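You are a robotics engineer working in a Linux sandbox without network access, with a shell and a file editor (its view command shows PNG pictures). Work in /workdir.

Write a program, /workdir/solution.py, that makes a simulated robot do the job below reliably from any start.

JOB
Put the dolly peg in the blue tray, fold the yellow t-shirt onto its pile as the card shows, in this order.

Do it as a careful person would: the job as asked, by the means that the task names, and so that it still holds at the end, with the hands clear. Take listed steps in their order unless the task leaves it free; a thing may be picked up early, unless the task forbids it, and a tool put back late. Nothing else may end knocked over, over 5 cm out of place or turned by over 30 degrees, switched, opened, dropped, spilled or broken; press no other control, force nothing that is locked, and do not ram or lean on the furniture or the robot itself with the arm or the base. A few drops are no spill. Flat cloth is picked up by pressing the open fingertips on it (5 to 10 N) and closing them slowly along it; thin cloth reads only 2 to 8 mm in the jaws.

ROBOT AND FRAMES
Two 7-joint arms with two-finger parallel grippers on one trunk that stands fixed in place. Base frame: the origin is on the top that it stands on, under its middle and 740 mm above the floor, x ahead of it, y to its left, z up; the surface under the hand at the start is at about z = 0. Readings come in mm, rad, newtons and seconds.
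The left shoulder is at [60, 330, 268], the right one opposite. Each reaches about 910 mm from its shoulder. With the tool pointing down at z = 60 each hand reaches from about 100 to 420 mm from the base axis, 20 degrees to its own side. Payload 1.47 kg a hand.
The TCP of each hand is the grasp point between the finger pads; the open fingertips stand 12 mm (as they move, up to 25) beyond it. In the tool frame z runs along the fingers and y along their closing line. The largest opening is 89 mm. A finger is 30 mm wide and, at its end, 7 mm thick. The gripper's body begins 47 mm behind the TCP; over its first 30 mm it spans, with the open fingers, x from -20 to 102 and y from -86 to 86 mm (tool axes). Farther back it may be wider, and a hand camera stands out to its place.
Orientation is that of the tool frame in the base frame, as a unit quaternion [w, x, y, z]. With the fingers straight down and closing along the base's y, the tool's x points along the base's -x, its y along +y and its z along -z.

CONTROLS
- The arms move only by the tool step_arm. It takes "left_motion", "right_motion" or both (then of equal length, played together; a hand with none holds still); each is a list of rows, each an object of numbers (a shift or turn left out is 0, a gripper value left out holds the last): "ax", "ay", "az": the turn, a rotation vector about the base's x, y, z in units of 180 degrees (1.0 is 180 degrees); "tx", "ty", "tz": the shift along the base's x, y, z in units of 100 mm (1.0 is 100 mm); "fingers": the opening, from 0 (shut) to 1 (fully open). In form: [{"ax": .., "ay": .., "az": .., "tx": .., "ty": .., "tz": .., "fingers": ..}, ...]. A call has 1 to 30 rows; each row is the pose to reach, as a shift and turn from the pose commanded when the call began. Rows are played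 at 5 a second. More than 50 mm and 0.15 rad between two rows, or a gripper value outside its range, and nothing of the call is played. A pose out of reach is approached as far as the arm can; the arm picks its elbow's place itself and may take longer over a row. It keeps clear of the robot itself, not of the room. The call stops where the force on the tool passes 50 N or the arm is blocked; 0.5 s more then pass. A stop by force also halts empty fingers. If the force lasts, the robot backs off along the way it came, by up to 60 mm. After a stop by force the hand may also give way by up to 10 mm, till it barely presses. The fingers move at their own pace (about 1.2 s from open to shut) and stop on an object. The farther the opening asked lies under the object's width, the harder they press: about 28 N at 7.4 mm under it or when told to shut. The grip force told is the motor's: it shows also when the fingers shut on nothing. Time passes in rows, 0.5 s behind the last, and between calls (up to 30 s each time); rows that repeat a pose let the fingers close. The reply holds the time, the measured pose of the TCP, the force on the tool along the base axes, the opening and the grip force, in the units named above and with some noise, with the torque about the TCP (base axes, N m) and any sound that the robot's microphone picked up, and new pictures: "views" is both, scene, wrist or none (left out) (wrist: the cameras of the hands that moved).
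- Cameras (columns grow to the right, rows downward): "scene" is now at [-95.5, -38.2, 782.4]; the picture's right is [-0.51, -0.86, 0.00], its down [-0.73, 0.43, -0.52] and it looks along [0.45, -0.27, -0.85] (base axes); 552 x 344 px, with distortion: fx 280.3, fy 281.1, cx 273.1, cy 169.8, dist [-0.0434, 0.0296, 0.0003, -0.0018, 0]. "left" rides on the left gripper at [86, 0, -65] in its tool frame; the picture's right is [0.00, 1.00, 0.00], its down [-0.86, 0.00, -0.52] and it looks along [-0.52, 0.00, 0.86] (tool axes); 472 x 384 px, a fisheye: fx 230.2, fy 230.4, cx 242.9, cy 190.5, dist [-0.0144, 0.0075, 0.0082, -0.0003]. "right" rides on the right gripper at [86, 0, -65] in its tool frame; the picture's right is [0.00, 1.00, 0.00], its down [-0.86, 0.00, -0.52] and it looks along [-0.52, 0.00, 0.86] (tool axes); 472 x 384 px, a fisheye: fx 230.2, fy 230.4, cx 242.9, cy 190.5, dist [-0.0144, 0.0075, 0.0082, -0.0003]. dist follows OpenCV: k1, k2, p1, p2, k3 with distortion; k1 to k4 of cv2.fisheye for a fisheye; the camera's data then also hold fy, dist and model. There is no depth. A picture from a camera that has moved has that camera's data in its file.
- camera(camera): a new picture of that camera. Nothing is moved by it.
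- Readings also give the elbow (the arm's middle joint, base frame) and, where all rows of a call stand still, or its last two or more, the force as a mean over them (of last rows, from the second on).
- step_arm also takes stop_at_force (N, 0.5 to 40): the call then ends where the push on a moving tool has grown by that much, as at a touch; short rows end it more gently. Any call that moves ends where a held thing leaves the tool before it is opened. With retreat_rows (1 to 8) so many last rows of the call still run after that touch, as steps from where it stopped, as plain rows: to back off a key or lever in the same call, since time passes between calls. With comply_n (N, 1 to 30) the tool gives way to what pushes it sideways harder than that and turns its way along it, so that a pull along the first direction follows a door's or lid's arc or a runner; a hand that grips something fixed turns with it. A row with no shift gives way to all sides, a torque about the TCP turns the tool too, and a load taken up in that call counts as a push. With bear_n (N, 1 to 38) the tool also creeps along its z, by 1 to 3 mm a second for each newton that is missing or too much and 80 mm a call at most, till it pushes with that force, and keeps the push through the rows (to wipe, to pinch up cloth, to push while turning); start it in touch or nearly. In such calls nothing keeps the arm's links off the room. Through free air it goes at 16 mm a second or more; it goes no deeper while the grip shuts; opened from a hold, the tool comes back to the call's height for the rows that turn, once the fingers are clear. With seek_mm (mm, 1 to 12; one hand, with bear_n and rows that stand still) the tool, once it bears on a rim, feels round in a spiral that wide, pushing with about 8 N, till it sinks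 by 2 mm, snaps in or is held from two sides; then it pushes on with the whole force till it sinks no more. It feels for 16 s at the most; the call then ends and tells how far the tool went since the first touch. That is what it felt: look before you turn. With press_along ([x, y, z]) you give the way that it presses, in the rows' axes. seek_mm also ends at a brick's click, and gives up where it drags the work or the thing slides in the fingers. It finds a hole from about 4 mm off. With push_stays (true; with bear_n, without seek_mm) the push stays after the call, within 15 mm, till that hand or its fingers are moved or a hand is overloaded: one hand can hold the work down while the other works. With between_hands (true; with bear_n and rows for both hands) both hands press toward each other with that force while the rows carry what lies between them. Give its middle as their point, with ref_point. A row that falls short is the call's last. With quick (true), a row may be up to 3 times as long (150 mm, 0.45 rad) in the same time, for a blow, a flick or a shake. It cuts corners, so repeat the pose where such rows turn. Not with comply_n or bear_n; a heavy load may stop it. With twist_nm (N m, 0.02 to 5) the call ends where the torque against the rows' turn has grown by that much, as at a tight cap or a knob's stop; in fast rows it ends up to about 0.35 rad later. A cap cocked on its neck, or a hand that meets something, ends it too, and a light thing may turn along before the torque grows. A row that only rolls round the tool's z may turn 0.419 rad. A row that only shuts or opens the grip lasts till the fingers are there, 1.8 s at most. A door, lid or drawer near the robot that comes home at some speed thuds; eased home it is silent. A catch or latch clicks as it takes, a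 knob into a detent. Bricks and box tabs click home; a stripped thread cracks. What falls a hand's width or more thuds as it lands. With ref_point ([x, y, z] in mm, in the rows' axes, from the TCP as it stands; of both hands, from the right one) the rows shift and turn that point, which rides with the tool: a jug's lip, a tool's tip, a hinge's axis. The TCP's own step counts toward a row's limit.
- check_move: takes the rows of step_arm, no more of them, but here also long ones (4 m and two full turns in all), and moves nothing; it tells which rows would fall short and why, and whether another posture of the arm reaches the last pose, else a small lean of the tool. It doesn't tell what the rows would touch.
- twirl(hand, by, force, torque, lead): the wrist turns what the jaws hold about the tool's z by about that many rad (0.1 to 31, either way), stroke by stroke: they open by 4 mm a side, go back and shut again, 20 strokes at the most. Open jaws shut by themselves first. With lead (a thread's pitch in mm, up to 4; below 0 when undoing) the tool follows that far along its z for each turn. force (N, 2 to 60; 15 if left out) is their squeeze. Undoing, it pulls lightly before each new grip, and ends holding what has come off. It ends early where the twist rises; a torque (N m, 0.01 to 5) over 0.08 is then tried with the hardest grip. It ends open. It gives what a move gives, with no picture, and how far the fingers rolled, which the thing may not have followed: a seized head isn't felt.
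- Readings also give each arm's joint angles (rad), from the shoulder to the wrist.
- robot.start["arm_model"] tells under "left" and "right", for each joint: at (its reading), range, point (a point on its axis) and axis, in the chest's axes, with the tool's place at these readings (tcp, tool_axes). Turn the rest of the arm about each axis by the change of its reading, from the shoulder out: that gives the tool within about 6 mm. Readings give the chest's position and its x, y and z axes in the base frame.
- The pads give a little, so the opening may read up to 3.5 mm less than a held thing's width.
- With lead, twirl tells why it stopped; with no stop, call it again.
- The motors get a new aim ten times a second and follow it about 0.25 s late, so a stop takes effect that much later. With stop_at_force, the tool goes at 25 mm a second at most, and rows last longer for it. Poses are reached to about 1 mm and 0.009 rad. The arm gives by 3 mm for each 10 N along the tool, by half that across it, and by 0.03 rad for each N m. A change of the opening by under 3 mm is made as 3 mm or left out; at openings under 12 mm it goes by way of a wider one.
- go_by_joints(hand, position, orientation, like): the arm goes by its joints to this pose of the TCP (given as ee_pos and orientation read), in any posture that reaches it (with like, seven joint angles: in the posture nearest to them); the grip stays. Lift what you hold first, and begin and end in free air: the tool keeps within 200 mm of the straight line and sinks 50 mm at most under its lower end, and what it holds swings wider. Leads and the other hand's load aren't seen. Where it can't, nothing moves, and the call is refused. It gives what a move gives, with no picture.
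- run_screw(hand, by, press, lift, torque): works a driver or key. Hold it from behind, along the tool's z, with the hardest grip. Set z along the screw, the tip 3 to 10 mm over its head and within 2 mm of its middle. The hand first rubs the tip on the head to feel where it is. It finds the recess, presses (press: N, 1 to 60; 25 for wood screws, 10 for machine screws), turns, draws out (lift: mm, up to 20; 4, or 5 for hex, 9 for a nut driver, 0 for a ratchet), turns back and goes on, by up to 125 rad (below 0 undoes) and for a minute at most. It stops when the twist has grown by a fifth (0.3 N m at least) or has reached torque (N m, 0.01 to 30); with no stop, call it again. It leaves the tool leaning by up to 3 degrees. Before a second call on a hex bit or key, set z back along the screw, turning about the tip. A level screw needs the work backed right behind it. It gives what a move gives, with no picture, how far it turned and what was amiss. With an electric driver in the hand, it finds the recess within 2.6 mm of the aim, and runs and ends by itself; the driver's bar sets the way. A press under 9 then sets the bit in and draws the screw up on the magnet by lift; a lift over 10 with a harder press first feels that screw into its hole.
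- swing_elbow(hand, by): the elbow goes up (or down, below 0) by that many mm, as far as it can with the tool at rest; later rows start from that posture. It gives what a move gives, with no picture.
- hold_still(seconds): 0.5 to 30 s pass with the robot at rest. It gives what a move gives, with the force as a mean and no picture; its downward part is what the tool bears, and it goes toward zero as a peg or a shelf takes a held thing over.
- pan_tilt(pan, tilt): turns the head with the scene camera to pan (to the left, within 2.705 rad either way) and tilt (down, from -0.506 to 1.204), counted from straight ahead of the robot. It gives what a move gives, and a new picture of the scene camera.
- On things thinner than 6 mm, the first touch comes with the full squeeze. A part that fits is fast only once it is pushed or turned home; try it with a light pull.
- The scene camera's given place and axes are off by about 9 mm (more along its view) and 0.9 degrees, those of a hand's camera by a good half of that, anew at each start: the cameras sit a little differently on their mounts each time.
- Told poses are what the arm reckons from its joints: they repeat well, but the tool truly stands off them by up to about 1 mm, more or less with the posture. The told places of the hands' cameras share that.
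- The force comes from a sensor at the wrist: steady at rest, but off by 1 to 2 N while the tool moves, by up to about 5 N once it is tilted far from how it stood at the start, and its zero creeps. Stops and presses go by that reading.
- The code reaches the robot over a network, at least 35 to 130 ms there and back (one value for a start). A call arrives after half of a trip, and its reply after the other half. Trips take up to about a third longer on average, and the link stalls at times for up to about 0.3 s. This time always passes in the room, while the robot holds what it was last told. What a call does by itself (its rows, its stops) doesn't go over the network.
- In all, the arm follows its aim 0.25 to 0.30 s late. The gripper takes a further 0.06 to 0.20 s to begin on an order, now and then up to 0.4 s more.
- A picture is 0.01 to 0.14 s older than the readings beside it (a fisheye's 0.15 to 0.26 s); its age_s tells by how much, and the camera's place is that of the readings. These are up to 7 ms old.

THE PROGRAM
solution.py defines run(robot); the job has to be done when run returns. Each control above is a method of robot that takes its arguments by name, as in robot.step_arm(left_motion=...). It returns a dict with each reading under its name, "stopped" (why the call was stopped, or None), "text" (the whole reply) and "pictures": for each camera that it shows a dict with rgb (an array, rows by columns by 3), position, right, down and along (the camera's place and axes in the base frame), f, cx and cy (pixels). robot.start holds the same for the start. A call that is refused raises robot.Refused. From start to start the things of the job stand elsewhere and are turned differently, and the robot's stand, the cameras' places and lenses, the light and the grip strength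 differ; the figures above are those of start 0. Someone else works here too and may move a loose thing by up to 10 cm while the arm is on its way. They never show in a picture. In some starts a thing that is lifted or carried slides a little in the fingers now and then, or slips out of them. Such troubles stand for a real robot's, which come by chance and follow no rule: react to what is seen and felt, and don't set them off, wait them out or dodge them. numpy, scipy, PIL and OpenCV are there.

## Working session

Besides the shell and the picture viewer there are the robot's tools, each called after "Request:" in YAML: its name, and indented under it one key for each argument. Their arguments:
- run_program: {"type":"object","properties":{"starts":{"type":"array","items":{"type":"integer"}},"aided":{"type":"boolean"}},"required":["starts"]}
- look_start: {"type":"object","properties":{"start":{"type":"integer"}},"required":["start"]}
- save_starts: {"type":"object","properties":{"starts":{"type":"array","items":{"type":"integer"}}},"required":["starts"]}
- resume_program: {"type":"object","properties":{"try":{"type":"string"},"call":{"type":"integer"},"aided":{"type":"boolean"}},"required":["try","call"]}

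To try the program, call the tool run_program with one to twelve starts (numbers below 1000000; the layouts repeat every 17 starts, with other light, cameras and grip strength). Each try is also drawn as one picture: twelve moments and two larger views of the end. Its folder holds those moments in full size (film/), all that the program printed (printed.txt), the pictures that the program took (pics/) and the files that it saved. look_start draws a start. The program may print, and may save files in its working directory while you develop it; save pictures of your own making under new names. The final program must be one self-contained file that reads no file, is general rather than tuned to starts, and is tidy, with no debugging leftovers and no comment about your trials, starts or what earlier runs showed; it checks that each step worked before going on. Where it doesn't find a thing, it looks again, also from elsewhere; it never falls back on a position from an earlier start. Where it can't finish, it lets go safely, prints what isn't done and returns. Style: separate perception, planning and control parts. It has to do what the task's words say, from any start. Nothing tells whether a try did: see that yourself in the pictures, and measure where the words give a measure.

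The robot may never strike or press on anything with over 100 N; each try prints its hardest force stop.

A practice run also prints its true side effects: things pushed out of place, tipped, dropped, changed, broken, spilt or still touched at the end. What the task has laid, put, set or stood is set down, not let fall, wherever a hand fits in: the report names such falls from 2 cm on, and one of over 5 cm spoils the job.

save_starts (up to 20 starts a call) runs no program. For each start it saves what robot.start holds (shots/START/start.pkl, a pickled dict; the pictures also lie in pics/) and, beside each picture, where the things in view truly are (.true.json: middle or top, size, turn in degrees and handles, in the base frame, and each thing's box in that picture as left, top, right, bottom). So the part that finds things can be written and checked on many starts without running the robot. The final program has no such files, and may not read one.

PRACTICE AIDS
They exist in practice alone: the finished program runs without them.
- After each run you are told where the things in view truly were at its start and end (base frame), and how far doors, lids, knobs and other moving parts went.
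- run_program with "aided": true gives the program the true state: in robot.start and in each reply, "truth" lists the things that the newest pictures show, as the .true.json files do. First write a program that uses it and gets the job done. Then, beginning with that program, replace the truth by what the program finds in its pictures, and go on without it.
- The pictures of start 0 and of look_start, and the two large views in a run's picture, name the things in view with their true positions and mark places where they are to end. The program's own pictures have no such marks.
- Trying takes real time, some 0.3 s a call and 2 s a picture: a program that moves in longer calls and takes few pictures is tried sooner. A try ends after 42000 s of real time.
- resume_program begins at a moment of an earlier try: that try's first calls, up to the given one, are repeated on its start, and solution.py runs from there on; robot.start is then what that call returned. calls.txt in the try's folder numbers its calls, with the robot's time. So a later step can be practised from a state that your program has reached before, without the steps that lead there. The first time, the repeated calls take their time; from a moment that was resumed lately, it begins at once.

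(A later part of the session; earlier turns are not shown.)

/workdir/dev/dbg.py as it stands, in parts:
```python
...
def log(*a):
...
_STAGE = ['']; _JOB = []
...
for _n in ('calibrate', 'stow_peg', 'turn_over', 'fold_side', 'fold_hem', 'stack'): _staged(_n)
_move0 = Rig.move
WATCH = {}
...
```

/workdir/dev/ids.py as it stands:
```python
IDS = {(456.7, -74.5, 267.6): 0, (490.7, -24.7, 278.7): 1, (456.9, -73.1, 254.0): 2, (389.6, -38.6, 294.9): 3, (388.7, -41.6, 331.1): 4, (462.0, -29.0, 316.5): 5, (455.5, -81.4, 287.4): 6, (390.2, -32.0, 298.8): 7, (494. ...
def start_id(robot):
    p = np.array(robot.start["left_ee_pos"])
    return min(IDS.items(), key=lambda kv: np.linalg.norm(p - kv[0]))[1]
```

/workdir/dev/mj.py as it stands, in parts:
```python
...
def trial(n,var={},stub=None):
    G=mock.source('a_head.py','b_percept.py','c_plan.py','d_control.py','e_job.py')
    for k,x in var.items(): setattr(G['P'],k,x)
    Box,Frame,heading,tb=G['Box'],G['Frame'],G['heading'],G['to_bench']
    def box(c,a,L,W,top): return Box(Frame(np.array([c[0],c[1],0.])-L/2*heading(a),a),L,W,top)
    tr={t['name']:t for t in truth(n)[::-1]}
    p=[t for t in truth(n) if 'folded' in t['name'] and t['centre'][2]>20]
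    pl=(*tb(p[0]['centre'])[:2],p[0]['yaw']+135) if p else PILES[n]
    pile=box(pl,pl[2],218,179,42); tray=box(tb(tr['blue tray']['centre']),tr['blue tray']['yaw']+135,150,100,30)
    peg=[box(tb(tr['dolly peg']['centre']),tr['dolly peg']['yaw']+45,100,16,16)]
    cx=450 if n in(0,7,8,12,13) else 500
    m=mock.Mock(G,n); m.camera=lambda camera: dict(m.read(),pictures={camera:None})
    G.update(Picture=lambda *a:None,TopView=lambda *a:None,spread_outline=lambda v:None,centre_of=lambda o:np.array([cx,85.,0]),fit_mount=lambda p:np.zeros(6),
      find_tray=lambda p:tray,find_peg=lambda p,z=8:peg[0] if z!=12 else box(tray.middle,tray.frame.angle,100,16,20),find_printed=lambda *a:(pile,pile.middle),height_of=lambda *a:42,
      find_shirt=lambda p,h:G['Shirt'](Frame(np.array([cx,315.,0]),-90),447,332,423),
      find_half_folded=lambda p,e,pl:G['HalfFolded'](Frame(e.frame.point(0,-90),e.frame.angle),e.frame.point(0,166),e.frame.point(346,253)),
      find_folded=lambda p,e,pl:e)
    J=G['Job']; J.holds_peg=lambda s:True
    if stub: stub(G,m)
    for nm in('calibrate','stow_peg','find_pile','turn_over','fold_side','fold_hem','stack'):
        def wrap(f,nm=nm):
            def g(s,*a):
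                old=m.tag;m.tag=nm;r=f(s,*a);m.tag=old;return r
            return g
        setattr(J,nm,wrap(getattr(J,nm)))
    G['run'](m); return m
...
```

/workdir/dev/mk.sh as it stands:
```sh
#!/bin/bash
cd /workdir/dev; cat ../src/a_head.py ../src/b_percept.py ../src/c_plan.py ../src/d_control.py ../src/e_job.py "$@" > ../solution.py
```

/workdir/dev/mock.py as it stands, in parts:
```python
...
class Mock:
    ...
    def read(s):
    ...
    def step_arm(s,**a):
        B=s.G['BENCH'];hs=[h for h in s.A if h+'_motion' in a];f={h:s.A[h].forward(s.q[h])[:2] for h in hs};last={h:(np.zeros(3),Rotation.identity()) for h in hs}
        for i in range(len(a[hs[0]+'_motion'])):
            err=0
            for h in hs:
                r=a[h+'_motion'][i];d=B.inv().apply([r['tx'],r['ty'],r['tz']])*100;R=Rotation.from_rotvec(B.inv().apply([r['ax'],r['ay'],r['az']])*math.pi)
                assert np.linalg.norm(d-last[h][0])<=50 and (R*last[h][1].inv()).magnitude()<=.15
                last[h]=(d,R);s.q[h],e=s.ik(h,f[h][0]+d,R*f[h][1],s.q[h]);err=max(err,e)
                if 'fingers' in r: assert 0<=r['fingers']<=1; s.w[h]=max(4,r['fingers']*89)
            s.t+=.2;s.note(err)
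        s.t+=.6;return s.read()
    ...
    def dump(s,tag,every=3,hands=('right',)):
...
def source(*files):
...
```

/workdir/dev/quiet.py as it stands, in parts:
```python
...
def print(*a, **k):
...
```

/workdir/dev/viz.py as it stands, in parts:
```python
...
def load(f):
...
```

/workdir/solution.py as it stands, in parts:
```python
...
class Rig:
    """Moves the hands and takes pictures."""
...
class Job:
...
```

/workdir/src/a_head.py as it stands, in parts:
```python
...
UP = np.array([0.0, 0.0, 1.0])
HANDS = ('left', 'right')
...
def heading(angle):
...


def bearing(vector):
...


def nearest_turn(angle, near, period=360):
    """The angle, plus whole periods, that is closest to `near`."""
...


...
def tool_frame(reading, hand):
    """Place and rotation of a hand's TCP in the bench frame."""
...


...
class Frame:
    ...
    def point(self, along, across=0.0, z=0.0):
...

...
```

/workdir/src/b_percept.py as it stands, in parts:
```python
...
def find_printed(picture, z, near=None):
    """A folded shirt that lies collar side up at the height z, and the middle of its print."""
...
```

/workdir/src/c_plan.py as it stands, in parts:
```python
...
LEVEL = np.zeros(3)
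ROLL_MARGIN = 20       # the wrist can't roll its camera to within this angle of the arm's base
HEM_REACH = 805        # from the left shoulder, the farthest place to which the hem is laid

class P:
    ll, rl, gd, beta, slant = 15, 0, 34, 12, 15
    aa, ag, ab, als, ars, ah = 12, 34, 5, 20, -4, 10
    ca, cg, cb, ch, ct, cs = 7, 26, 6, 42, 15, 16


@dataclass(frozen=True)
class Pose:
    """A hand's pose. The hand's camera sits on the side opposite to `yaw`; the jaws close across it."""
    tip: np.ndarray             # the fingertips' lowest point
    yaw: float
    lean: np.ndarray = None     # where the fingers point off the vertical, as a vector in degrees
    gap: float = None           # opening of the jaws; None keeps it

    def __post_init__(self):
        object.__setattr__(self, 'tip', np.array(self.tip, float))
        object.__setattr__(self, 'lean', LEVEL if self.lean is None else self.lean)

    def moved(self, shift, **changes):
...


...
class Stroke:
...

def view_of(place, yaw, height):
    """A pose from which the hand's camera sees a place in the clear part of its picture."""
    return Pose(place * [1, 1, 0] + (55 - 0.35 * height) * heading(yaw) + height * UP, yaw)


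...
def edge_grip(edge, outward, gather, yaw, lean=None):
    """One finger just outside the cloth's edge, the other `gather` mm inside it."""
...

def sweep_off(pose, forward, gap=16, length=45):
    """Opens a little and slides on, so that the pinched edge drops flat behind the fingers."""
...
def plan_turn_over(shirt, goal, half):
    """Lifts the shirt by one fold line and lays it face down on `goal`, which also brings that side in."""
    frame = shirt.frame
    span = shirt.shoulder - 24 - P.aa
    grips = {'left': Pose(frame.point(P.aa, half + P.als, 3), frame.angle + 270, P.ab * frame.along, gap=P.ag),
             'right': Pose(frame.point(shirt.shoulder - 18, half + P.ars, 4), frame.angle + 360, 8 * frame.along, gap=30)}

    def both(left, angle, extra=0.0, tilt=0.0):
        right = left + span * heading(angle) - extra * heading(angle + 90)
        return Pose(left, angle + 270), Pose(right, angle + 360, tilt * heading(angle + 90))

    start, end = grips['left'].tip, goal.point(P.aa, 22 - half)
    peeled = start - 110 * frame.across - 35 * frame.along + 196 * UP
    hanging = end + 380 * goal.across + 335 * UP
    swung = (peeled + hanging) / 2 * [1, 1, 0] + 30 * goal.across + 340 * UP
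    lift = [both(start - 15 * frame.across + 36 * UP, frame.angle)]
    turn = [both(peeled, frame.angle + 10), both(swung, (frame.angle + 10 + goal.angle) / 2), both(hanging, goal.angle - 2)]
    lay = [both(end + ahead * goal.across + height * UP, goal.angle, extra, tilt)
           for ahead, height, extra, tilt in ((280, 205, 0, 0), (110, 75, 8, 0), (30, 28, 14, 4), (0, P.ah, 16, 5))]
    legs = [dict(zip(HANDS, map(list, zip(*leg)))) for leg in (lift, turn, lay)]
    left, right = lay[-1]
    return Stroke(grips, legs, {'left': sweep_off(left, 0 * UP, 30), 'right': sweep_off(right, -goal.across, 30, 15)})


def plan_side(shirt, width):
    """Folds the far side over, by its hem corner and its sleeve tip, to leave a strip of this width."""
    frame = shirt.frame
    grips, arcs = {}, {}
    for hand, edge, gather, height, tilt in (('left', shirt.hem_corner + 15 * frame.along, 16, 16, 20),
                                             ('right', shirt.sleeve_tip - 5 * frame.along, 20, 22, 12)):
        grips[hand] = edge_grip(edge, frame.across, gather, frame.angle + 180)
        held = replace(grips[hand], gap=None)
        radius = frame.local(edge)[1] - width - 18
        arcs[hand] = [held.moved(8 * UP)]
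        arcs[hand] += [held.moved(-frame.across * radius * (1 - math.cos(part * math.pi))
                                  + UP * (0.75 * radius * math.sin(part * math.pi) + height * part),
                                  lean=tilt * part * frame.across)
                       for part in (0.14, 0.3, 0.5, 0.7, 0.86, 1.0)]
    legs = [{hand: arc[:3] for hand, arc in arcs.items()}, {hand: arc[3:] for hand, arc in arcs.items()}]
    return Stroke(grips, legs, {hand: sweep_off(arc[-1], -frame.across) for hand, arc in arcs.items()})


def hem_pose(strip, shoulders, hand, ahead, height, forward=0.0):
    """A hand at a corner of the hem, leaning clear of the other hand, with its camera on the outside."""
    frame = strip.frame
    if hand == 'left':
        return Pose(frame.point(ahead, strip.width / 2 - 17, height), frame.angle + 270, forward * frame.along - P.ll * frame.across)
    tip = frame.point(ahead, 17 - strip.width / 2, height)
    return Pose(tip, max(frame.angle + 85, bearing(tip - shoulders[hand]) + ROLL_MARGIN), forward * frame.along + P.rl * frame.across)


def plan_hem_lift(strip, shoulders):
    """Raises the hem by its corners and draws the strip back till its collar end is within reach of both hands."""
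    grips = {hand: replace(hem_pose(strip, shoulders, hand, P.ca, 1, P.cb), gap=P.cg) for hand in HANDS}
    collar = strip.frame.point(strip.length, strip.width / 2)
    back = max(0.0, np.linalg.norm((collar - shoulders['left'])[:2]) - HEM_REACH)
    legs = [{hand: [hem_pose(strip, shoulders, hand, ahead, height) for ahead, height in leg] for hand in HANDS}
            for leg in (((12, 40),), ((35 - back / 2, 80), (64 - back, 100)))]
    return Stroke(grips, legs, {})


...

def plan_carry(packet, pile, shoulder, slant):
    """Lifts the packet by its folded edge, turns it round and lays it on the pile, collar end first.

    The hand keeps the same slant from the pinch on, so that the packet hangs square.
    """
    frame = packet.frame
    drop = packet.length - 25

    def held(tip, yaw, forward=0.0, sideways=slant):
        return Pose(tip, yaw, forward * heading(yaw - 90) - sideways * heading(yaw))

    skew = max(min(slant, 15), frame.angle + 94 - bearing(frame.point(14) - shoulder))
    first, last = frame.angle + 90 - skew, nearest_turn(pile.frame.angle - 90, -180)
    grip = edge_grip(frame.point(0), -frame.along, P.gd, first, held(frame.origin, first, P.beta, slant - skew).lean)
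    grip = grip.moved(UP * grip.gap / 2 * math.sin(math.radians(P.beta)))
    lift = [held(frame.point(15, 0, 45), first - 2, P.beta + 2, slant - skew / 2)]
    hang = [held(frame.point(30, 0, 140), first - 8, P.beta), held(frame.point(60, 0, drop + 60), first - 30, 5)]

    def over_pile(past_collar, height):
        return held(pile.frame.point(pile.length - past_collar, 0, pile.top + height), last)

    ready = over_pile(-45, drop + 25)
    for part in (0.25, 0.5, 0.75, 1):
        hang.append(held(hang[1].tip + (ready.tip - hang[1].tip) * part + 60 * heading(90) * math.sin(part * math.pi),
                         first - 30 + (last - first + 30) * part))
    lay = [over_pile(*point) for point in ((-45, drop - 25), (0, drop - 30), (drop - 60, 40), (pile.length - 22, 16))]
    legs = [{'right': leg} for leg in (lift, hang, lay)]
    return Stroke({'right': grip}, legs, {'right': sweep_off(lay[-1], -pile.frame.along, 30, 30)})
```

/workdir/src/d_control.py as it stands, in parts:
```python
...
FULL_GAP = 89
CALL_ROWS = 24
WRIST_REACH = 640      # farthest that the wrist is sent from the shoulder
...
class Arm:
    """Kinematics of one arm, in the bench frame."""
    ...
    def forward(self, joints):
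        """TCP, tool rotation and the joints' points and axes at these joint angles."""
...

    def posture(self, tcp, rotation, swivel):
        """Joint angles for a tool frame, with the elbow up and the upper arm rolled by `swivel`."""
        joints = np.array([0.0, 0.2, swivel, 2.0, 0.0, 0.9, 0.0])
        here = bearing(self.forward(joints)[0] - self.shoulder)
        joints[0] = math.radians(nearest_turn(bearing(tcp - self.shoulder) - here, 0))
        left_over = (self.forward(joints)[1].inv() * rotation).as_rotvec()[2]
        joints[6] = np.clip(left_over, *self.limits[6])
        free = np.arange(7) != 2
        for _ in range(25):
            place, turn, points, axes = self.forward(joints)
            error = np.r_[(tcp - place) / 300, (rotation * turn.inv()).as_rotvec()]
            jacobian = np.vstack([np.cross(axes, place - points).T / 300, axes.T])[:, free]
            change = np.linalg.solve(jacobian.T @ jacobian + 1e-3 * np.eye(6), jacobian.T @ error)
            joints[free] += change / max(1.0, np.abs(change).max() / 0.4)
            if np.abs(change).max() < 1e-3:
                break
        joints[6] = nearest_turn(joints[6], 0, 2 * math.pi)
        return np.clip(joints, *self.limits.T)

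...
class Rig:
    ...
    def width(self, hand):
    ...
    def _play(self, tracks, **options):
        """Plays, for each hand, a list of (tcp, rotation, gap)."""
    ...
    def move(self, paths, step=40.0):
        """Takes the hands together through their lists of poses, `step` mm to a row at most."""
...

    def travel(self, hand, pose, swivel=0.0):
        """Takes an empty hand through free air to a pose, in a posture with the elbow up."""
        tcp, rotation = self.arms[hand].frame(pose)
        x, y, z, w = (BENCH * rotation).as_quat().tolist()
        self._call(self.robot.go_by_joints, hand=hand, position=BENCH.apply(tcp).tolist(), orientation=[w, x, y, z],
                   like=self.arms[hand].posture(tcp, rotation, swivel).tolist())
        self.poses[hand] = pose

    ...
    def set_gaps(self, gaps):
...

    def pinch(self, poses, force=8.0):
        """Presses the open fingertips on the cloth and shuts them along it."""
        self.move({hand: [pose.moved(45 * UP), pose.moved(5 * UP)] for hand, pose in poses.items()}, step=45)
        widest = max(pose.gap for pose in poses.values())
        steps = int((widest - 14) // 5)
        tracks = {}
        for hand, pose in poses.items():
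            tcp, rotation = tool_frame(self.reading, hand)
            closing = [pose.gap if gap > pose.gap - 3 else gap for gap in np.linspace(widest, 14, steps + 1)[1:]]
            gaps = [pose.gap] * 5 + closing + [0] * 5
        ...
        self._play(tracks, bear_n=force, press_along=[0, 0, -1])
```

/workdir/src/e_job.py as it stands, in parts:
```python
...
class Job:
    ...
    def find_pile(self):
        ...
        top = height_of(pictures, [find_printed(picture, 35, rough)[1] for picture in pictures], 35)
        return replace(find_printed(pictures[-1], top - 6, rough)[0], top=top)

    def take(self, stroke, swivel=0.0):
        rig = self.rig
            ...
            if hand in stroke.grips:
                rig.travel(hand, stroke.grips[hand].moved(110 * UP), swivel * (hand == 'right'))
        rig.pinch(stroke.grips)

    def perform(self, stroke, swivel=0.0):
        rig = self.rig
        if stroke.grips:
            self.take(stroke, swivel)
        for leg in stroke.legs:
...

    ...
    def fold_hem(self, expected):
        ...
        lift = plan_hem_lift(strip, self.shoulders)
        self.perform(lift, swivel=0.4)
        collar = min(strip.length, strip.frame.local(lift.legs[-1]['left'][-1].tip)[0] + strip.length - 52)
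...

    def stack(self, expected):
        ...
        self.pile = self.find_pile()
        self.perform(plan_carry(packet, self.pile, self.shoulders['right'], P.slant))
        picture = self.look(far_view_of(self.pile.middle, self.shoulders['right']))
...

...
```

```bash
cd /workdir/src; python3 - <<'E'
import re
def sub(f,a,b):
    s=open(f).read(); assert s.count(a)==1,(f,a,s.count(a)); open(f,'w').write(s.replace(a,b))
def tail(f,a,b):
    s=open(f).read(); assert s.count(a)==1,(f,a,s.count(a)); open(f,'w').write(s[:s.index(a)]+b)
def between(f,a,z,b):
    s=open(f).read(); assert s.count(a)==1,(f,a,s.count(a)); i=s.index(a); j=s.index(z,i); open(f,'w').write(s[:i]+b+s[j:])
sub('d_control.py','CALL_ROWS = 24','CALL_ROWS = 13')
tail('d_control.py','    def pinch(self','''    def pinch(self, poses, force=8.0):
        """Presses the open fingertips on the cloth and shuts them along it, step by step."""
        self.move({hand: [pose.moved(35 * UP), pose.moved(3 * UP)] for hand, pose in poses.items()}, step=45)
        for parts in ([1] * 4, *[[1 if P.one else 0][:0] + [part] for part in P.parts]):
            tracks = {hand: [(*tool_frame(self.reading, hand), max(13, part * pose.gap) if part else 0) for part in parts]
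                      for hand, pose in poses.items()}
            self._play(tracks, bear_n=P.force, press_along=[0, 0, -1])
'''.replace("[1 if P.one else 0][:0] + ",""))
between('c_plan.py','class P:','@dataclass(frozen=True)\nclass Pose','''class P:
    ll, rl, gd, beta, pitch, roll, drag, parts, force = 15, 0, 34, 8, 30, 170, 200, (0.7, 0.4, 0), 8
    aa, ag, ab, als, ars, ah = 18, 46, 0, 20, 0, 10
    ca, cg, cb, ch, ct, cs, ci = 12, 36, 0, 42, 15, 18, 17


''')
between('c_plan.py','@dataclass\nclass Stroke','def view_of','''@dataclass
class Stroke:
    """One handling of the cloth. For each hand: where it pinches, the legs of its way, and how it lets go."""
    grips: dict
    legs: list
    release: dict
    thickness: dict = None      # the least opening that shows all layers to be held
    inward: np.ndarray = None   # which way a pinch is shifted to take more cloth


''')
sub('c_plan.py','''    lift = [both(start - 15 * frame.across + 36 * UP, frame.angle)]
''','')
sub('c_plan.py','for leg in (lift, turn, lay)]','for leg in (turn, lay)]')
sub('c_plan.py','''    return Stroke(grips, legs, {'left': sweep_off(left, 0 * UP, 30), 'right': sweep_off(right, -goal.across, 30, 15)})''',
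'''    release = {'left': sweep_off(left, 0 * UP, 30), 'right': sweep_off(right, -goal.across, 30, 15)}
    return Stroke(grips, legs, release, {'left': 2.9, 'right': 2.5}, frame.along)''')
sub('c_plan.py','''        arcs[hand] = [held.moved(8 * UP)]
        arcs[hand] += [held.moved(-frame.across * radius * (1 - math.cos(part * math.pi))
                                  + UP * (0.75 * radius * math.sin(part * math.pi) + height * part),
                                  lean=tilt * part * frame.across)
                       for part in (0.14, 0.3, 0.5, 0.7, 0.86, 1.0)]
    legs = [{hand: arc[:3] for hand, arc in arcs.items()}, {hand: arc[3:] for hand, arc in arcs.items()}]
    return Stroke(grips, legs, {hand: sweep_off(arc[-1], -frame.across) for hand, arc in arcs.items()})''',
'''        arcs[hand] = [held.moved(-frame.across * radius * (1 - math.cos(part * math.pi))
                                 + UP * (0.75 * radius * math.sin(part * math.pi) + height * part),
                                 lean=tilt * part * frame.across)
                      for part in (0.3, 0.5, 0.7, 0.86, 1.0)]
    release = {hand: sweep_off(arc[-1], -frame.across) for hand, arc in arcs.items()}
    return Stroke(grips, [arcs], release, dict.fromkeys(HANDS, 1.2), -frame.across)''')
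sub('c_plan.py','strip.width / 2 - 17, height','strip.width / 2 - P.ci, height')
sub('c_plan.py','17 - strip.width / 2, height','P.ci - strip.width / 2, height')
sub('c_plan.py','''    legs = [{hand: [hem_pose(strip, shoulders, hand, ahead, height) for ahead, height in leg] for hand in HANDS}
            for leg in (((12, 40),), ((35 - back / 2, 80), (64 - back, 100)))]
    return Stroke(grips, legs, {})''','''    leg = {hand: [hem_pose(strip, shoulders, hand, ahead, height) for ahead, height in ((35 - back / 2, 80), (64 - back, 100))]
           for hand in HANDS}
    return Stroke(grips, [leg], {}, dict.fromkeys(HANDS, 3.5), strip.frame.along)''')
tail('c_plan.py','def plan_carry(','''def plan_carry(packet, pile):
    """Rolls the packet over by its folded edge, takes it to the pile and draws it onto it from the collar end.

    Drawn along behind the hand, its sides droop toward its underside, and so it spreads when it is laid.
    """
    frame = packet.frame
    drop = packet.length - 25
    last = nearest_turn(pile.frame.angle + 180, 90)

    def held(tip, way, pitch):
        return Pose(tip, way + 90, pitch * heading(way))

    grip = edge_grip(frame.point(0), -frame.along, P.gd, frame.angle + 90, P.beta * frame.along)
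    grip = grip.moved(UP * grip.gap / 2 * math.sin(math.radians(P.beta)))
    end = packet.length
    roll = [held(frame.point(ahead, 0, height), frame.angle, pitch)
            for ahead, height, pitch in ((55, 115, 5), (135, P.roll - 5, -10), (end + 25, P.roll, -0.8 * P.pitch),
                                         (end + 115, 150, -P.pitch), (end + P.drag, 125, -P.pitch))]

    def over_pile(past_collar, height, pitch):
        return held(pile.frame.point(pile.length - past_collar, 0, pile.top + height), last, pitch)

    ready = over_pile(-30, drop + 15, -P.pitch)
    swing = [held(roll[-1].tip + (ready.tip - roll[-1].tip) * [ahead, ahead, up], frame.angle + turn * (last - frame.angle), -P.pitch)
             for ahead, up, turn in ((0.15, 0.6, 0.15), (0.35, 1, 0.5), (0.7, 1, 0.85), (1, 1, 1))]
    lay = [over_pile(*point) for point in ((-30, drop - 30, -P.pitch), (15, drop - 35, -P.pitch), (drop - 60, 45, -P.pitch),
                                           (pile.length - 20, 18, -0.7 * P.pitch))]
    legs = [{'right': leg} for leg in (roll[:3], roll[3:], swing, lay[:2], lay[2:])]
    return Stroke({'right': grip}, legs, {'right': sweep_off(lay[-1], -pile.frame.along, 30, 30)}, {'right': 3.5}, frame.along)
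''')
sub('e_job.py',"plan_carry(packet, self.pile, self.shoulders['right'], P.slant))","plan_carry(packet, self.pile), swivel=0.7)")
sub('e_job.py','''        return replace(find_printed(pictures[-1], top - 6, rough)[0], top=top)''','''        return replace(find_printed(pictures[-1], top - 3, rough)[0], top=top + 5)''')
sub('e_job.py','''        rig.pinch(stroke.grips)
''','''        grips, weak = dict(stroke.grips), list(stroke.grips)
        for attempt in range(3):
            if attempt:
                rig.move({hand: [grip.moved(4 * UP, gap=None)] for hand, grip in grips.items()})
                rig.set_gaps({hand: grips[hand].gap for hand in weak})
                grips.update({hand: grips[hand].moved(4 * stroke.inward, gap=grips[hand].gap + 10) for hand in weak})
            rig.pinch({hand: grips[hand] for hand in weak})
            rig.move({hand: [grip.moved(24 * UP, gap=None)] for hand, grip in grips.items()})
            weak = [hand for hand in grips if rig.width(hand) < stroke.thickness[hand]]
            if not weak:
                break
''')
E
cd ../dev; sed -i 's/s.w\[h\]=max(4,/s.w[h]=max(5,/' mock.py; cat > t.py <<'E'
import mj,sys
ms=[(n,mj.trial(n)) for n in (0,2,4,6,8,10,11,13,15,16)]
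for n,m in ms: print(n,' '.join('%s=%.0f'%x for x in m.stats['stack'].items()))
ms[2][1].dump('stack',4)
E
python3 t.py | cut -c1-120
```

```text
0 gap=241 elbY=-201 col=195 card=83 llim=112 llean=-0 rlim=0 rlean=-30 err=-147 t=165
2 gap=239 elbY=-199 col=198 card=84 llim=112 llean=-0 rlim=0 rlean=-30 err=-146 t=166
4 gap=241 elbY=-201 col=195 card=82 llim=112 llean=-0 rlim=0 rlean=-32 err=-147 t=166
6 gap=240 elbY=-200 col=196 card=83 llim=112 llean=-0 rlim=0 rlean=-39 err=-147 t=167
8 gap=241 elbY=-201 col=195 card=83 llim=112 llean=-0 rlim=0 rlean=-30 err=-147 t=166
10 gap=237 elbY=-197 col=201 card=84 llim=112 llean=-0 rlim=0 rlean=-37 err=-146 t=165
11 gap=241 elbY=-201 col=195 card=83 llim=112 llean=-0 rlim=0 rlean=-32 err=-147 t=167
13 gap=241 elbY=-201 col=195 card=83 llim=112 llean=-0 rlim=0 rlean=-30 err=-147 t=164
15 gap=241 elbY=-201 col=195 card=83 llim=112 llean=-0 rlim=0 rlean=-30 err=-147 t=165
16 gap=241 elbY=-201 col=195 card=83 llim=112 llean=-0 rlim=0 rlean=-38 err=-147 t=166
126.9  569   48  153 |-0.06 -0.08 -0.13  2.34  0.17  1.05  1.96 gap 470 elb -178 card 118 err -0
126.9  521  110  180 | 0.12 -0.17 -0.04  2.36  0.06  1.01  0.44 gap 365 elb -191 card 154 err -0
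139.7  802  209  286 |-0.24  0.32  0.11  1.62  0.01  0.77  0.44 gap 475 elb -113 card 142 err -7
139.7  492  236  207 |-0.23 -0.08  0.54  2.24  0.05  0.79  2.18 gap 259 elb -157 card 154 err -7
142.6  391  159   64 |-0.66 -0.04  1.18  2.61 -0.20  0.56  3.05 gap 241 elb -142 card 154 err -77
144.0  391  159   32 |-0.31  0.13  0.79  2.60 -0.50  0.50  3.05 gap 245 elb -123 card 154 err -0
146.6  391  159   32 |-0.31  0.13  0.79  2.60 -0.50  0.50  3.05 gap 245 elb -123 card 154 err -0
148.0  391  159   53 | 0.04  0.02  0.47  2.61 -0.30  0.53  3.05 gap 242 elb -135 card 154 err -98
149.4  460  141  156 |-0.04 -0.21  0.31  2.48  0.09  0.87  2.83 gap 308 elb -188 card 154 err -0
150.2  574  110  192 |-0.18  0.02  0.06  2.11  0.25  1.20  2.39 gap 410 elb -155 card 154 err -0
151.6  692   79  181 |-0.33  0.43 -0.04  1.61  0.32  1.50  2.17 gap 522 elb -118 card 131 err -0
152.4  804   49  149 |-0.45  0.89 -0.05  0.95  0.31  1.75  2.11 gap 543 elb -109 card 82 err -0
153.8  824   53  243 |-0.41  0.84 -0.03  0.75  0.15  1.85  1.80 gap 537 elb -100 card 94 err -0
154.6  837   58  280 |-0.32  0.77 -0.04  0.75 -0.05  1.79  1.46 gap 524 elb -84 card 106 err -0
156.0  861   63  290 |-0.25  0.83 -0.05  0.65 -0.24  1.76  1.10 gap 505 elb -65 card 107 err -0
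156.8  893   69  291 |-0.20  0.82 -0.06  0.74 -0.40  1.60  0.78 gap 494 elb -56 card 112 err -0
158.2  918   72  246 |-0.21  0.90 -0.05  0.74 -0.46  1.50  0.63 gap 491 elb -51 card 106 err -0
159.6  914  165  193 |-0.12  0.95 -0.04  0.82 -0.47  1.28  0.85 gap 453 elb -26 card 113 err -0
160.4  910  264  107 |-0.06  1.14 -0.01  0.75 -0.47  1.01  1.02 gap 423 elb -0 card 112 err -0
161.8  909  294   93 |-0.07  1.16  0.02  0.76 -0.45  0.89  1.03 gap 422 elb 1 card 112 err -0
162.6  907  322  119 |-0.04  1.16  0.02  0.74 -0.46  0.84  1.08 gap 411 elb 6 card 115 err -0
163.6  906  274  213 |-0.11  0.89  0.02  0.93 -0.32  0.90  0.72 gap 440 elb -27 card 117 err -0
163.6  884  194  284 |-0.21  0.51  0.00  1.36 -0.06  0.79  0.14 gap 495 elb -88 card 133 err -0
```

```bash
cd /workdir/dev; cat > t.py <<'E'
import mock,numpy as np,pickle
np.set_printoptions(precision=2,suppress=True,linewidth=200)
G=mock.source('a_head.py','b_percept.py','c_plan.py','d_control.py'); globals().update({k:v for k,v in G.items() if not k.startswith('__')})
A=Arm(pickle.load(open('/workdir/shots/0/start.pkl','rb')),'right'); print(A.limits.T)
for pos in ((400,125),(390,150),(450,110)):
  for beta in (0,8):
    for z in (3,110):
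        out=[]
        for sw in (-.8,-.4,0,.4,.8,1.2,1.6):
            p=Pose((*pos,z),257,beta*heading(-13)); t,r=A.frame(p); q=A.posture(t,r,sw); f=A.forward(q)
            out.append('%5.2f(%d,%d)'%(q[6]+np.pi,np.linalg.norm(f[0]-t),f[2][3][1]))
        print(pos,beta,z,*out)
E
python3 t.py | cut -c1-170
```

```text
[[-3.05 -2.02 -3.05 -0.05 -3.05 -1.66 -3.05]
 [ 3.05  2.06  3.05  3.16  3.05  3.11  3.05]]
(400, 125) 0 3  2.95(0,-132)  2.97(0,-134)  2.99(0,-135)  3.01(0,-136)  3.04(0,-138)  3.12(0,-143)  2.93(4,-138)
(400, 125) 0 110  3.26(0,-239)  3.11(0,-224)  2.99(0,-213)  2.88(0,-201)  2.73(0,-183)  2.40(0,-130)  3.63(87,-204)
(400, 125) 8 3  3.33(0,-133)  3.35(0,-134)  3.36(0,-135)  3.38(0,-136)  3.40(0,-137)  3.46(0,-141)  3.19(3,-132)
(400, 125) 8 110  3.45(0,-236)  3.30(0,-225)  3.19(0,-216)  3.08(0,-207)  2.91(0,-192)  2.55(0,-150)  3.94(85,-201)
(390, 150) 0 3  2.90(0,-111)  2.99(0,-116)  3.05(0,-120)  3.10(0,-123)  3.19(0,-128)  3.43(0,-145)  3.11(14,-145)
(390, 150) 0 110  3.29(0,-225)  3.15(0,-214)  3.05(0,-205)  2.94(0,-196)  2.80(0,-182)  2.50(0,-143)  3.38(71,-164)
(390, 150) 8 3  3.26(0,-113)  3.34(0,-116)  3.39(0,-119)  3.45(0,-121)  3.52(0,-125)  3.70(0,-138)  3.36(14,-138)
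(390, 150) 8 110  3.49(0,-220)  3.36(0,-212)  3.26(0,-206)  3.15(0,-199)  3.00(0,-188)  2.67(0,-159)  3.81(75,-172)
(450, 110) 0 3  2.75(0,-126)  2.81(0,-130)  2.84(0,-133)  2.88(0,-137)  2.93(0,-141)  3.09(0,-156)  2.78(9,-139)
(450, 110) 0 110  3.11(0,-247)  2.96(0,-227)  2.84(0,-211)  2.73(0,-195)  2.58(0,-171)  2.24(0,-106)  3.71(88,-262)
(450, 110) 8 3  3.15(0,-131)  3.19(0,-134)  3.22(0,-135)  3.24(0,-138)  3.28(0,-141)  3.39(0,-151)  3.04(6,-131)
(450, 110) 8 110  3.29(0,-242)  3.15(0,-225)  3.04(0,-212)  2.93(0,-198)  2.77(0,-177)  2.41(0,-124)  3.33(76,-164)
```

```bash
cd /workdir/src; cat > ../dev/ed.py <<'E'
import os
os.chdir('/workdir/src')
def sub(f,a,b):
    s=open(f).read(); assert s.count(a)==1,(f,a,s.count(a)); open(f,'w').write(s.replace(a,b))
def tail(f,a,b):
    s=open(f).read(); assert s.count(a)==1,(f,a,s.count(a)); open(f,'w').write(s[:s.index(a)]+b)
def between(f,a,z,b):
    s=open(f).read(); assert s.count(a)==1,(f,a,s.count(a)); i=s.index(a); j=s.index(z,i); open(f,'w').write(s[:i]+b+s[j:])
E
cd ../dev; python3 - <<'E'
from ed import *
sub('d_control.py','def posture(self, tcp, rotation, swivel):','def posture(self, tcp, rotation):')
sub('d_control.py',', with the elbow up and the upper arm rolled by `swivel`.',', with the elbow up.')
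sub('d_control.py','[0.0, 0.2, swivel, 2.0','[0.0, 0.2, 0.0, 2.0')
sub('d_control.py','def travel(self, hand, pose, swivel=0.0):','def travel(self, hand, pose):')
sub('d_control.py','posture(tcp, rotation, swivel).tolist()','posture(tcp, rotation).tolist()')
sub('e_job.py','def take(self, stroke, swivel=0.0):','def take(self, stroke):')
sub('e_job.py',", swivel * (hand == 'right'))",")")
sub('e_job.py','def perform(self, stroke, swivel=0.0):','def perform(self, stroke):')
sub('e_job.py','self.take(stroke, swivel)','self.take(stroke)')
sub('e_job.py','lift, swivel=0.4','lift')
sub('e_job.py',"plan_carry(packet, self.pile), swivel=0.7)","plan_carry(packet, self.pile, self.shoulders['right']))")
sub('c_plan.py','def plan_carry(packet, pile):','def plan_carry(packet, pile, shoulder):')
sub('c_plan.py','ROLL_MARGIN = 20 ','ROLL_MARGIN = 17 ')
sub('c_plan.py','''    def held(tip, way, pitch):
        return Pose(tip, way + 90, pitch * heading(way))

    grip = edge_grip(frame.point(0), -frame.along, P.gd, frame.angle + 90, P.beta * frame.along)
    grip = grip.moved(UP * grip.gap / 2 * math.sin(math.radians(P.beta)))
''','''    skew = max(0.0, bearing(frame.point(14) - shoulder) + ROLL_MARGIN - frame.angle - 90)

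    def held(tip, way, pitch):
        return Pose(tip, way + 90 + skew * pitch / P.pitch, pitch * heading(way))

    grip = edge_grip(frame.point(0), -frame.along, P.gd, frame.angle + 90 + skew).moved(3 * UP)
''')
sub('c_plan.py','((55, 115, 5), (135','((60, 115, 0), (135')
E
cat > t.py <<'E'
import mj,sys
ms=[(n,mj.trial(n)) for n in (0,1,2,4,6,8,10,11,13,15,16)]
for n,m in ms: print(n,' '.join('%s=%.0f'%x for x in m.stats['stack'].items()),'|',' '.join('%s=%.0f'%x for x in m.stats['fold_hem'].items()))
ms[4][1].dump('stack',4)
E
python3 t.py | cut -c1-190
```

```text
0 gap=264 elbY=-201 col=200 card=92 llim=112 llean=-0 rlim=9 rlean=-30 err=-0 t=164 | gap=46 elbY=-247 col=131 card=76 llim=78 llean=-32 rlim=19 rlean=-15 err=-0 t=124
1 gap=254 elbY=-192 col=211 card=89 llim=112 llean=-0 rlim=8 rlean=-30 err=-0 t=165 | gap=54 elbY=-244 col=137 card=86 llim=78 llean=-32 rlim=21 rlean=-15 err=-0 t=124
2 gap=261 elbY=-199 col=203 card=91 llim=112 llean=-0 rlim=9 rlean=-30 err=-0 t=166 | gap=47 elbY=-247 col=132 card=78 llim=78 llean=-32 rlim=19 rlean=-15 err=-0 t=125
4 gap=263 elbY=-201 col=200 card=92 llim=112 llean=-0 rlim=9 rlean=-32 err=-0 t=166 | gap=46 elbY=-247 col=131 card=76 llim=78 llean=-32 rlim=19 rlean=-15 err=-0 t=124
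6 gap=263 elbY=-200 col=201 card=91 llim=112 llean=-0 rlim=9 rlean=-39 err=-0 t=166 | gap=46 elbY=-247 col=132 card=76 llim=78 llean=-32 rlim=19 rlean=-15 err=-0 t=125
8 gap=264 elbY=-201 col=200 card=92 llim=112 llean=-0 rlim=9 rlean=-30 err=-0 t=165 | gap=46 elbY=-247 col=131 card=76 llim=78 llean=-32 rlim=19 rlean=-15 err=-0 t=124
10 gap=259 elbY=-197 col=206 card=90 llim=112 llean=-0 rlim=9 rlean=-37 err=-0 t=164 | gap=48 elbY=-246 col=133 card=80 llim=78 llean=-32 rlim=20 rlean=-15 err=-0 t=125
11 gap=263 elbY=-201 col=200 card=92 llim=112 llean=-0 rlim=9 rlean=-33 err=-0 t=166 | gap=46 elbY=-247 col=131 card=76 llim=78 llean=-32 rlim=19 rlean=-15 err=-0 t=125
13 gap=264 elbY=-201 col=200 card=92 llim=112 llean=-0 rlim=9 rlean=-30 err=-0 t=164 | gap=46 elbY=-247 col=131 card=76 llim=78 llean=-32 rlim=19 rlean=-15 err=-0 t=124
15 gap=264 elbY=-201 col=200 card=92 llim=112 llean=-0 rlim=9 rlean=-30 err=-0 t=165 | gap=46 elbY=-247 col=131 card=76 llim=78 llean=-32 rlim=19 rlean=-15 err=-0 t=124
16 gap=264 elbY=-201 col=200 card=92 llim=112 llean=-0 rlim=9 rlean=-38 err=-0 t=165 | gap=46 elbY=-247 col=131 card=76 llim=78 llean=-32 rlim=19 rlean=-15 err=-0 t=124
127.1  569   49  153 | 0.36 -0.10 -0.54  2.34  0.14  1.04  1.99 gap 470 elb -187 card 119 err -0
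127.1  520  111  180 | 0.25 -0.18 -0.18  2.36  0.05  1.00  0.45 gap 364 elb -196 card 154 err -0
139.9  847  130  277 |-0.27  0.31  0.00  1.65  0.00  0.76  0.41 gap 520 elb -123 card 141 err -0
139.9  532  208  187 | 0.21 -0.03  0.00  2.24  0.00  0.79  2.03 gap 304 elb -155 card 154 err -0
142.8  395  159   63 | 0.46 -0.01 -0.00  2.61  0.00  0.55  2.85 gap 264 elb -145 card 154 err -0
144.2  395  159   31 | 0.46  0.09 -0.00  2.62  0.00  0.44  2.85 gap 268 elb -117 card 154 err 0
146.8  395  159   31 | 0.46  0.09 -0.00  2.62  0.00  0.44  2.85 gap 268 elb -117 card 154 err 0
148.8  439  147  139 | 0.39 -0.18 -0.06  2.52 -0.01  0.81  2.96 gap 292 elb -194 card 154 err -0
149.6  545  119  191 | 0.27 -0.06 -0.30  2.21  0.20  1.13  2.60 gap 382 elb -171 card 154 err -0
151.0  663   87  189 | 0.07  0.35 -0.44  1.73  0.42  1.48  2.32 gap 489 elb -97 card 144 err -0
151.8  777   56  159 |-0.21  0.80 -0.42  1.13  0.53  1.75  2.23 gap 516 elb -76 card 107 err -0
153.2  828   42  212 |-0.28  0.87 -0.41  0.82  0.44  1.83  2.01 gap 528 elb -85 card 97 err -0
154.0  853   35  258 |-0.28  0.95 -0.41  0.53  0.27  1.91  1.67 gap 526 elb -79 card 91 err -0
154.8  877   30  291 |-0.13  0.81 -0.48  0.75  0.07  1.68  1.27 gap 500 elb -62 card 112 err -0
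156.2  921   16  291 |-0.15  0.91 -0.47  0.63 -0.08  1.61  0.84 gap 499 elb -57 card 104 err -0
157.0  977   -3  292 |-0.16  0.88 -0.46  0.78 -0.21  1.31  0.45 gap 502 elb -60 card 106 err -0
158.4 1024  -19  246 |-0.24  0.98 -0.42  0.76 -0.23  1.13  0.23 gap 517 elb -70 card 93 err -0
159.8  980   65  193 |-0.11  1.00 -0.41  0.83 -0.24  1.15  0.36 gap 479 elb -36 card 105 err -0
160.6  933  155  106 |-0.04  1.13 -0.34  0.77 -0.18  1.16  0.43 gap 450 elb -9 card 109 err -0
162.0  918  182   93 |-0.04  1.13 -0.28  0.77 -0.14  1.14  0.40 gap 446 elb -7 card 110 err -0
162.8  904  207  118 | 0.01  1.09 -0.29  0.80 -0.14  1.15  0.44 gap 430 elb -0 card 116 err -0
163.8  929  152  206 |-0.12  0.83 -0.21  0.99 -0.11  1.07  0.28 gap 480 elb -44 card 115 err -0
163.8  925   87  280 |-0.34  0.48 -0.04  1.40 -0.02  0.82  0.06 gap 534 elb -114 card 128 err -0
```

```bash
cd /workdir/dev; cat > e7.py <<'E'
WATCH.update(fold_hem=['left', 'right'], stack=['right'])
VAR = {0: dict(), 1: dict(aa=22, ag=30, ca=9, cg=30, pitch=20), 3: dict(aa=28, ag=40, ca=15, cg=42, ch=52), 6: dict(ab=4, ct=0, gd=44),
       2: dict(aa=15, ag=40, ab=-3, ca=22, cg=30, roll=145), 4: dict(ch=52, ct=25, drag=150), 5: dict(aa=22, ag=30, ca=15, cg=42, cs=28, pitch=40), 
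       8: dict(aa=28, ag=40, ca=9, cg=30, ci=22, gd=26), 7: dict(aa=15, ag=40, parts=(0.5, 0), ci=22), 13: dict(aa=22, ag=54, ca=18, cg=48, ch=52, roll=195)}
_run0 = run
def run(robot):
    v = VAR.get(start_id(robot), {}); log('variant', start_id(robot), v)
    for k, x in v.items(): setattr(P, k, x)
    try: _run0(robot)
    except Exception: log(traceback.format_exc()); raise
E
python3 - <<'E'
s=open('dbg.py').read()
s=s.replace("_move0 = Rig.move","""_take0 = Job.take
def _take1(self, stroke):
    _take0(self, stroke); log('    HELD', _STAGE[0], {h: self.rig.width(h) for h in stroke.grips})
Job.take = _take1
_move0 = Rig.move""")
open('dbg.py','w').write(s)
E
./mk.sh dbg.py ids.py e7.py; python3 -c "import ast;ast.parse(open('/workdir/solution.py').read())"
```

```text
(no output)
```

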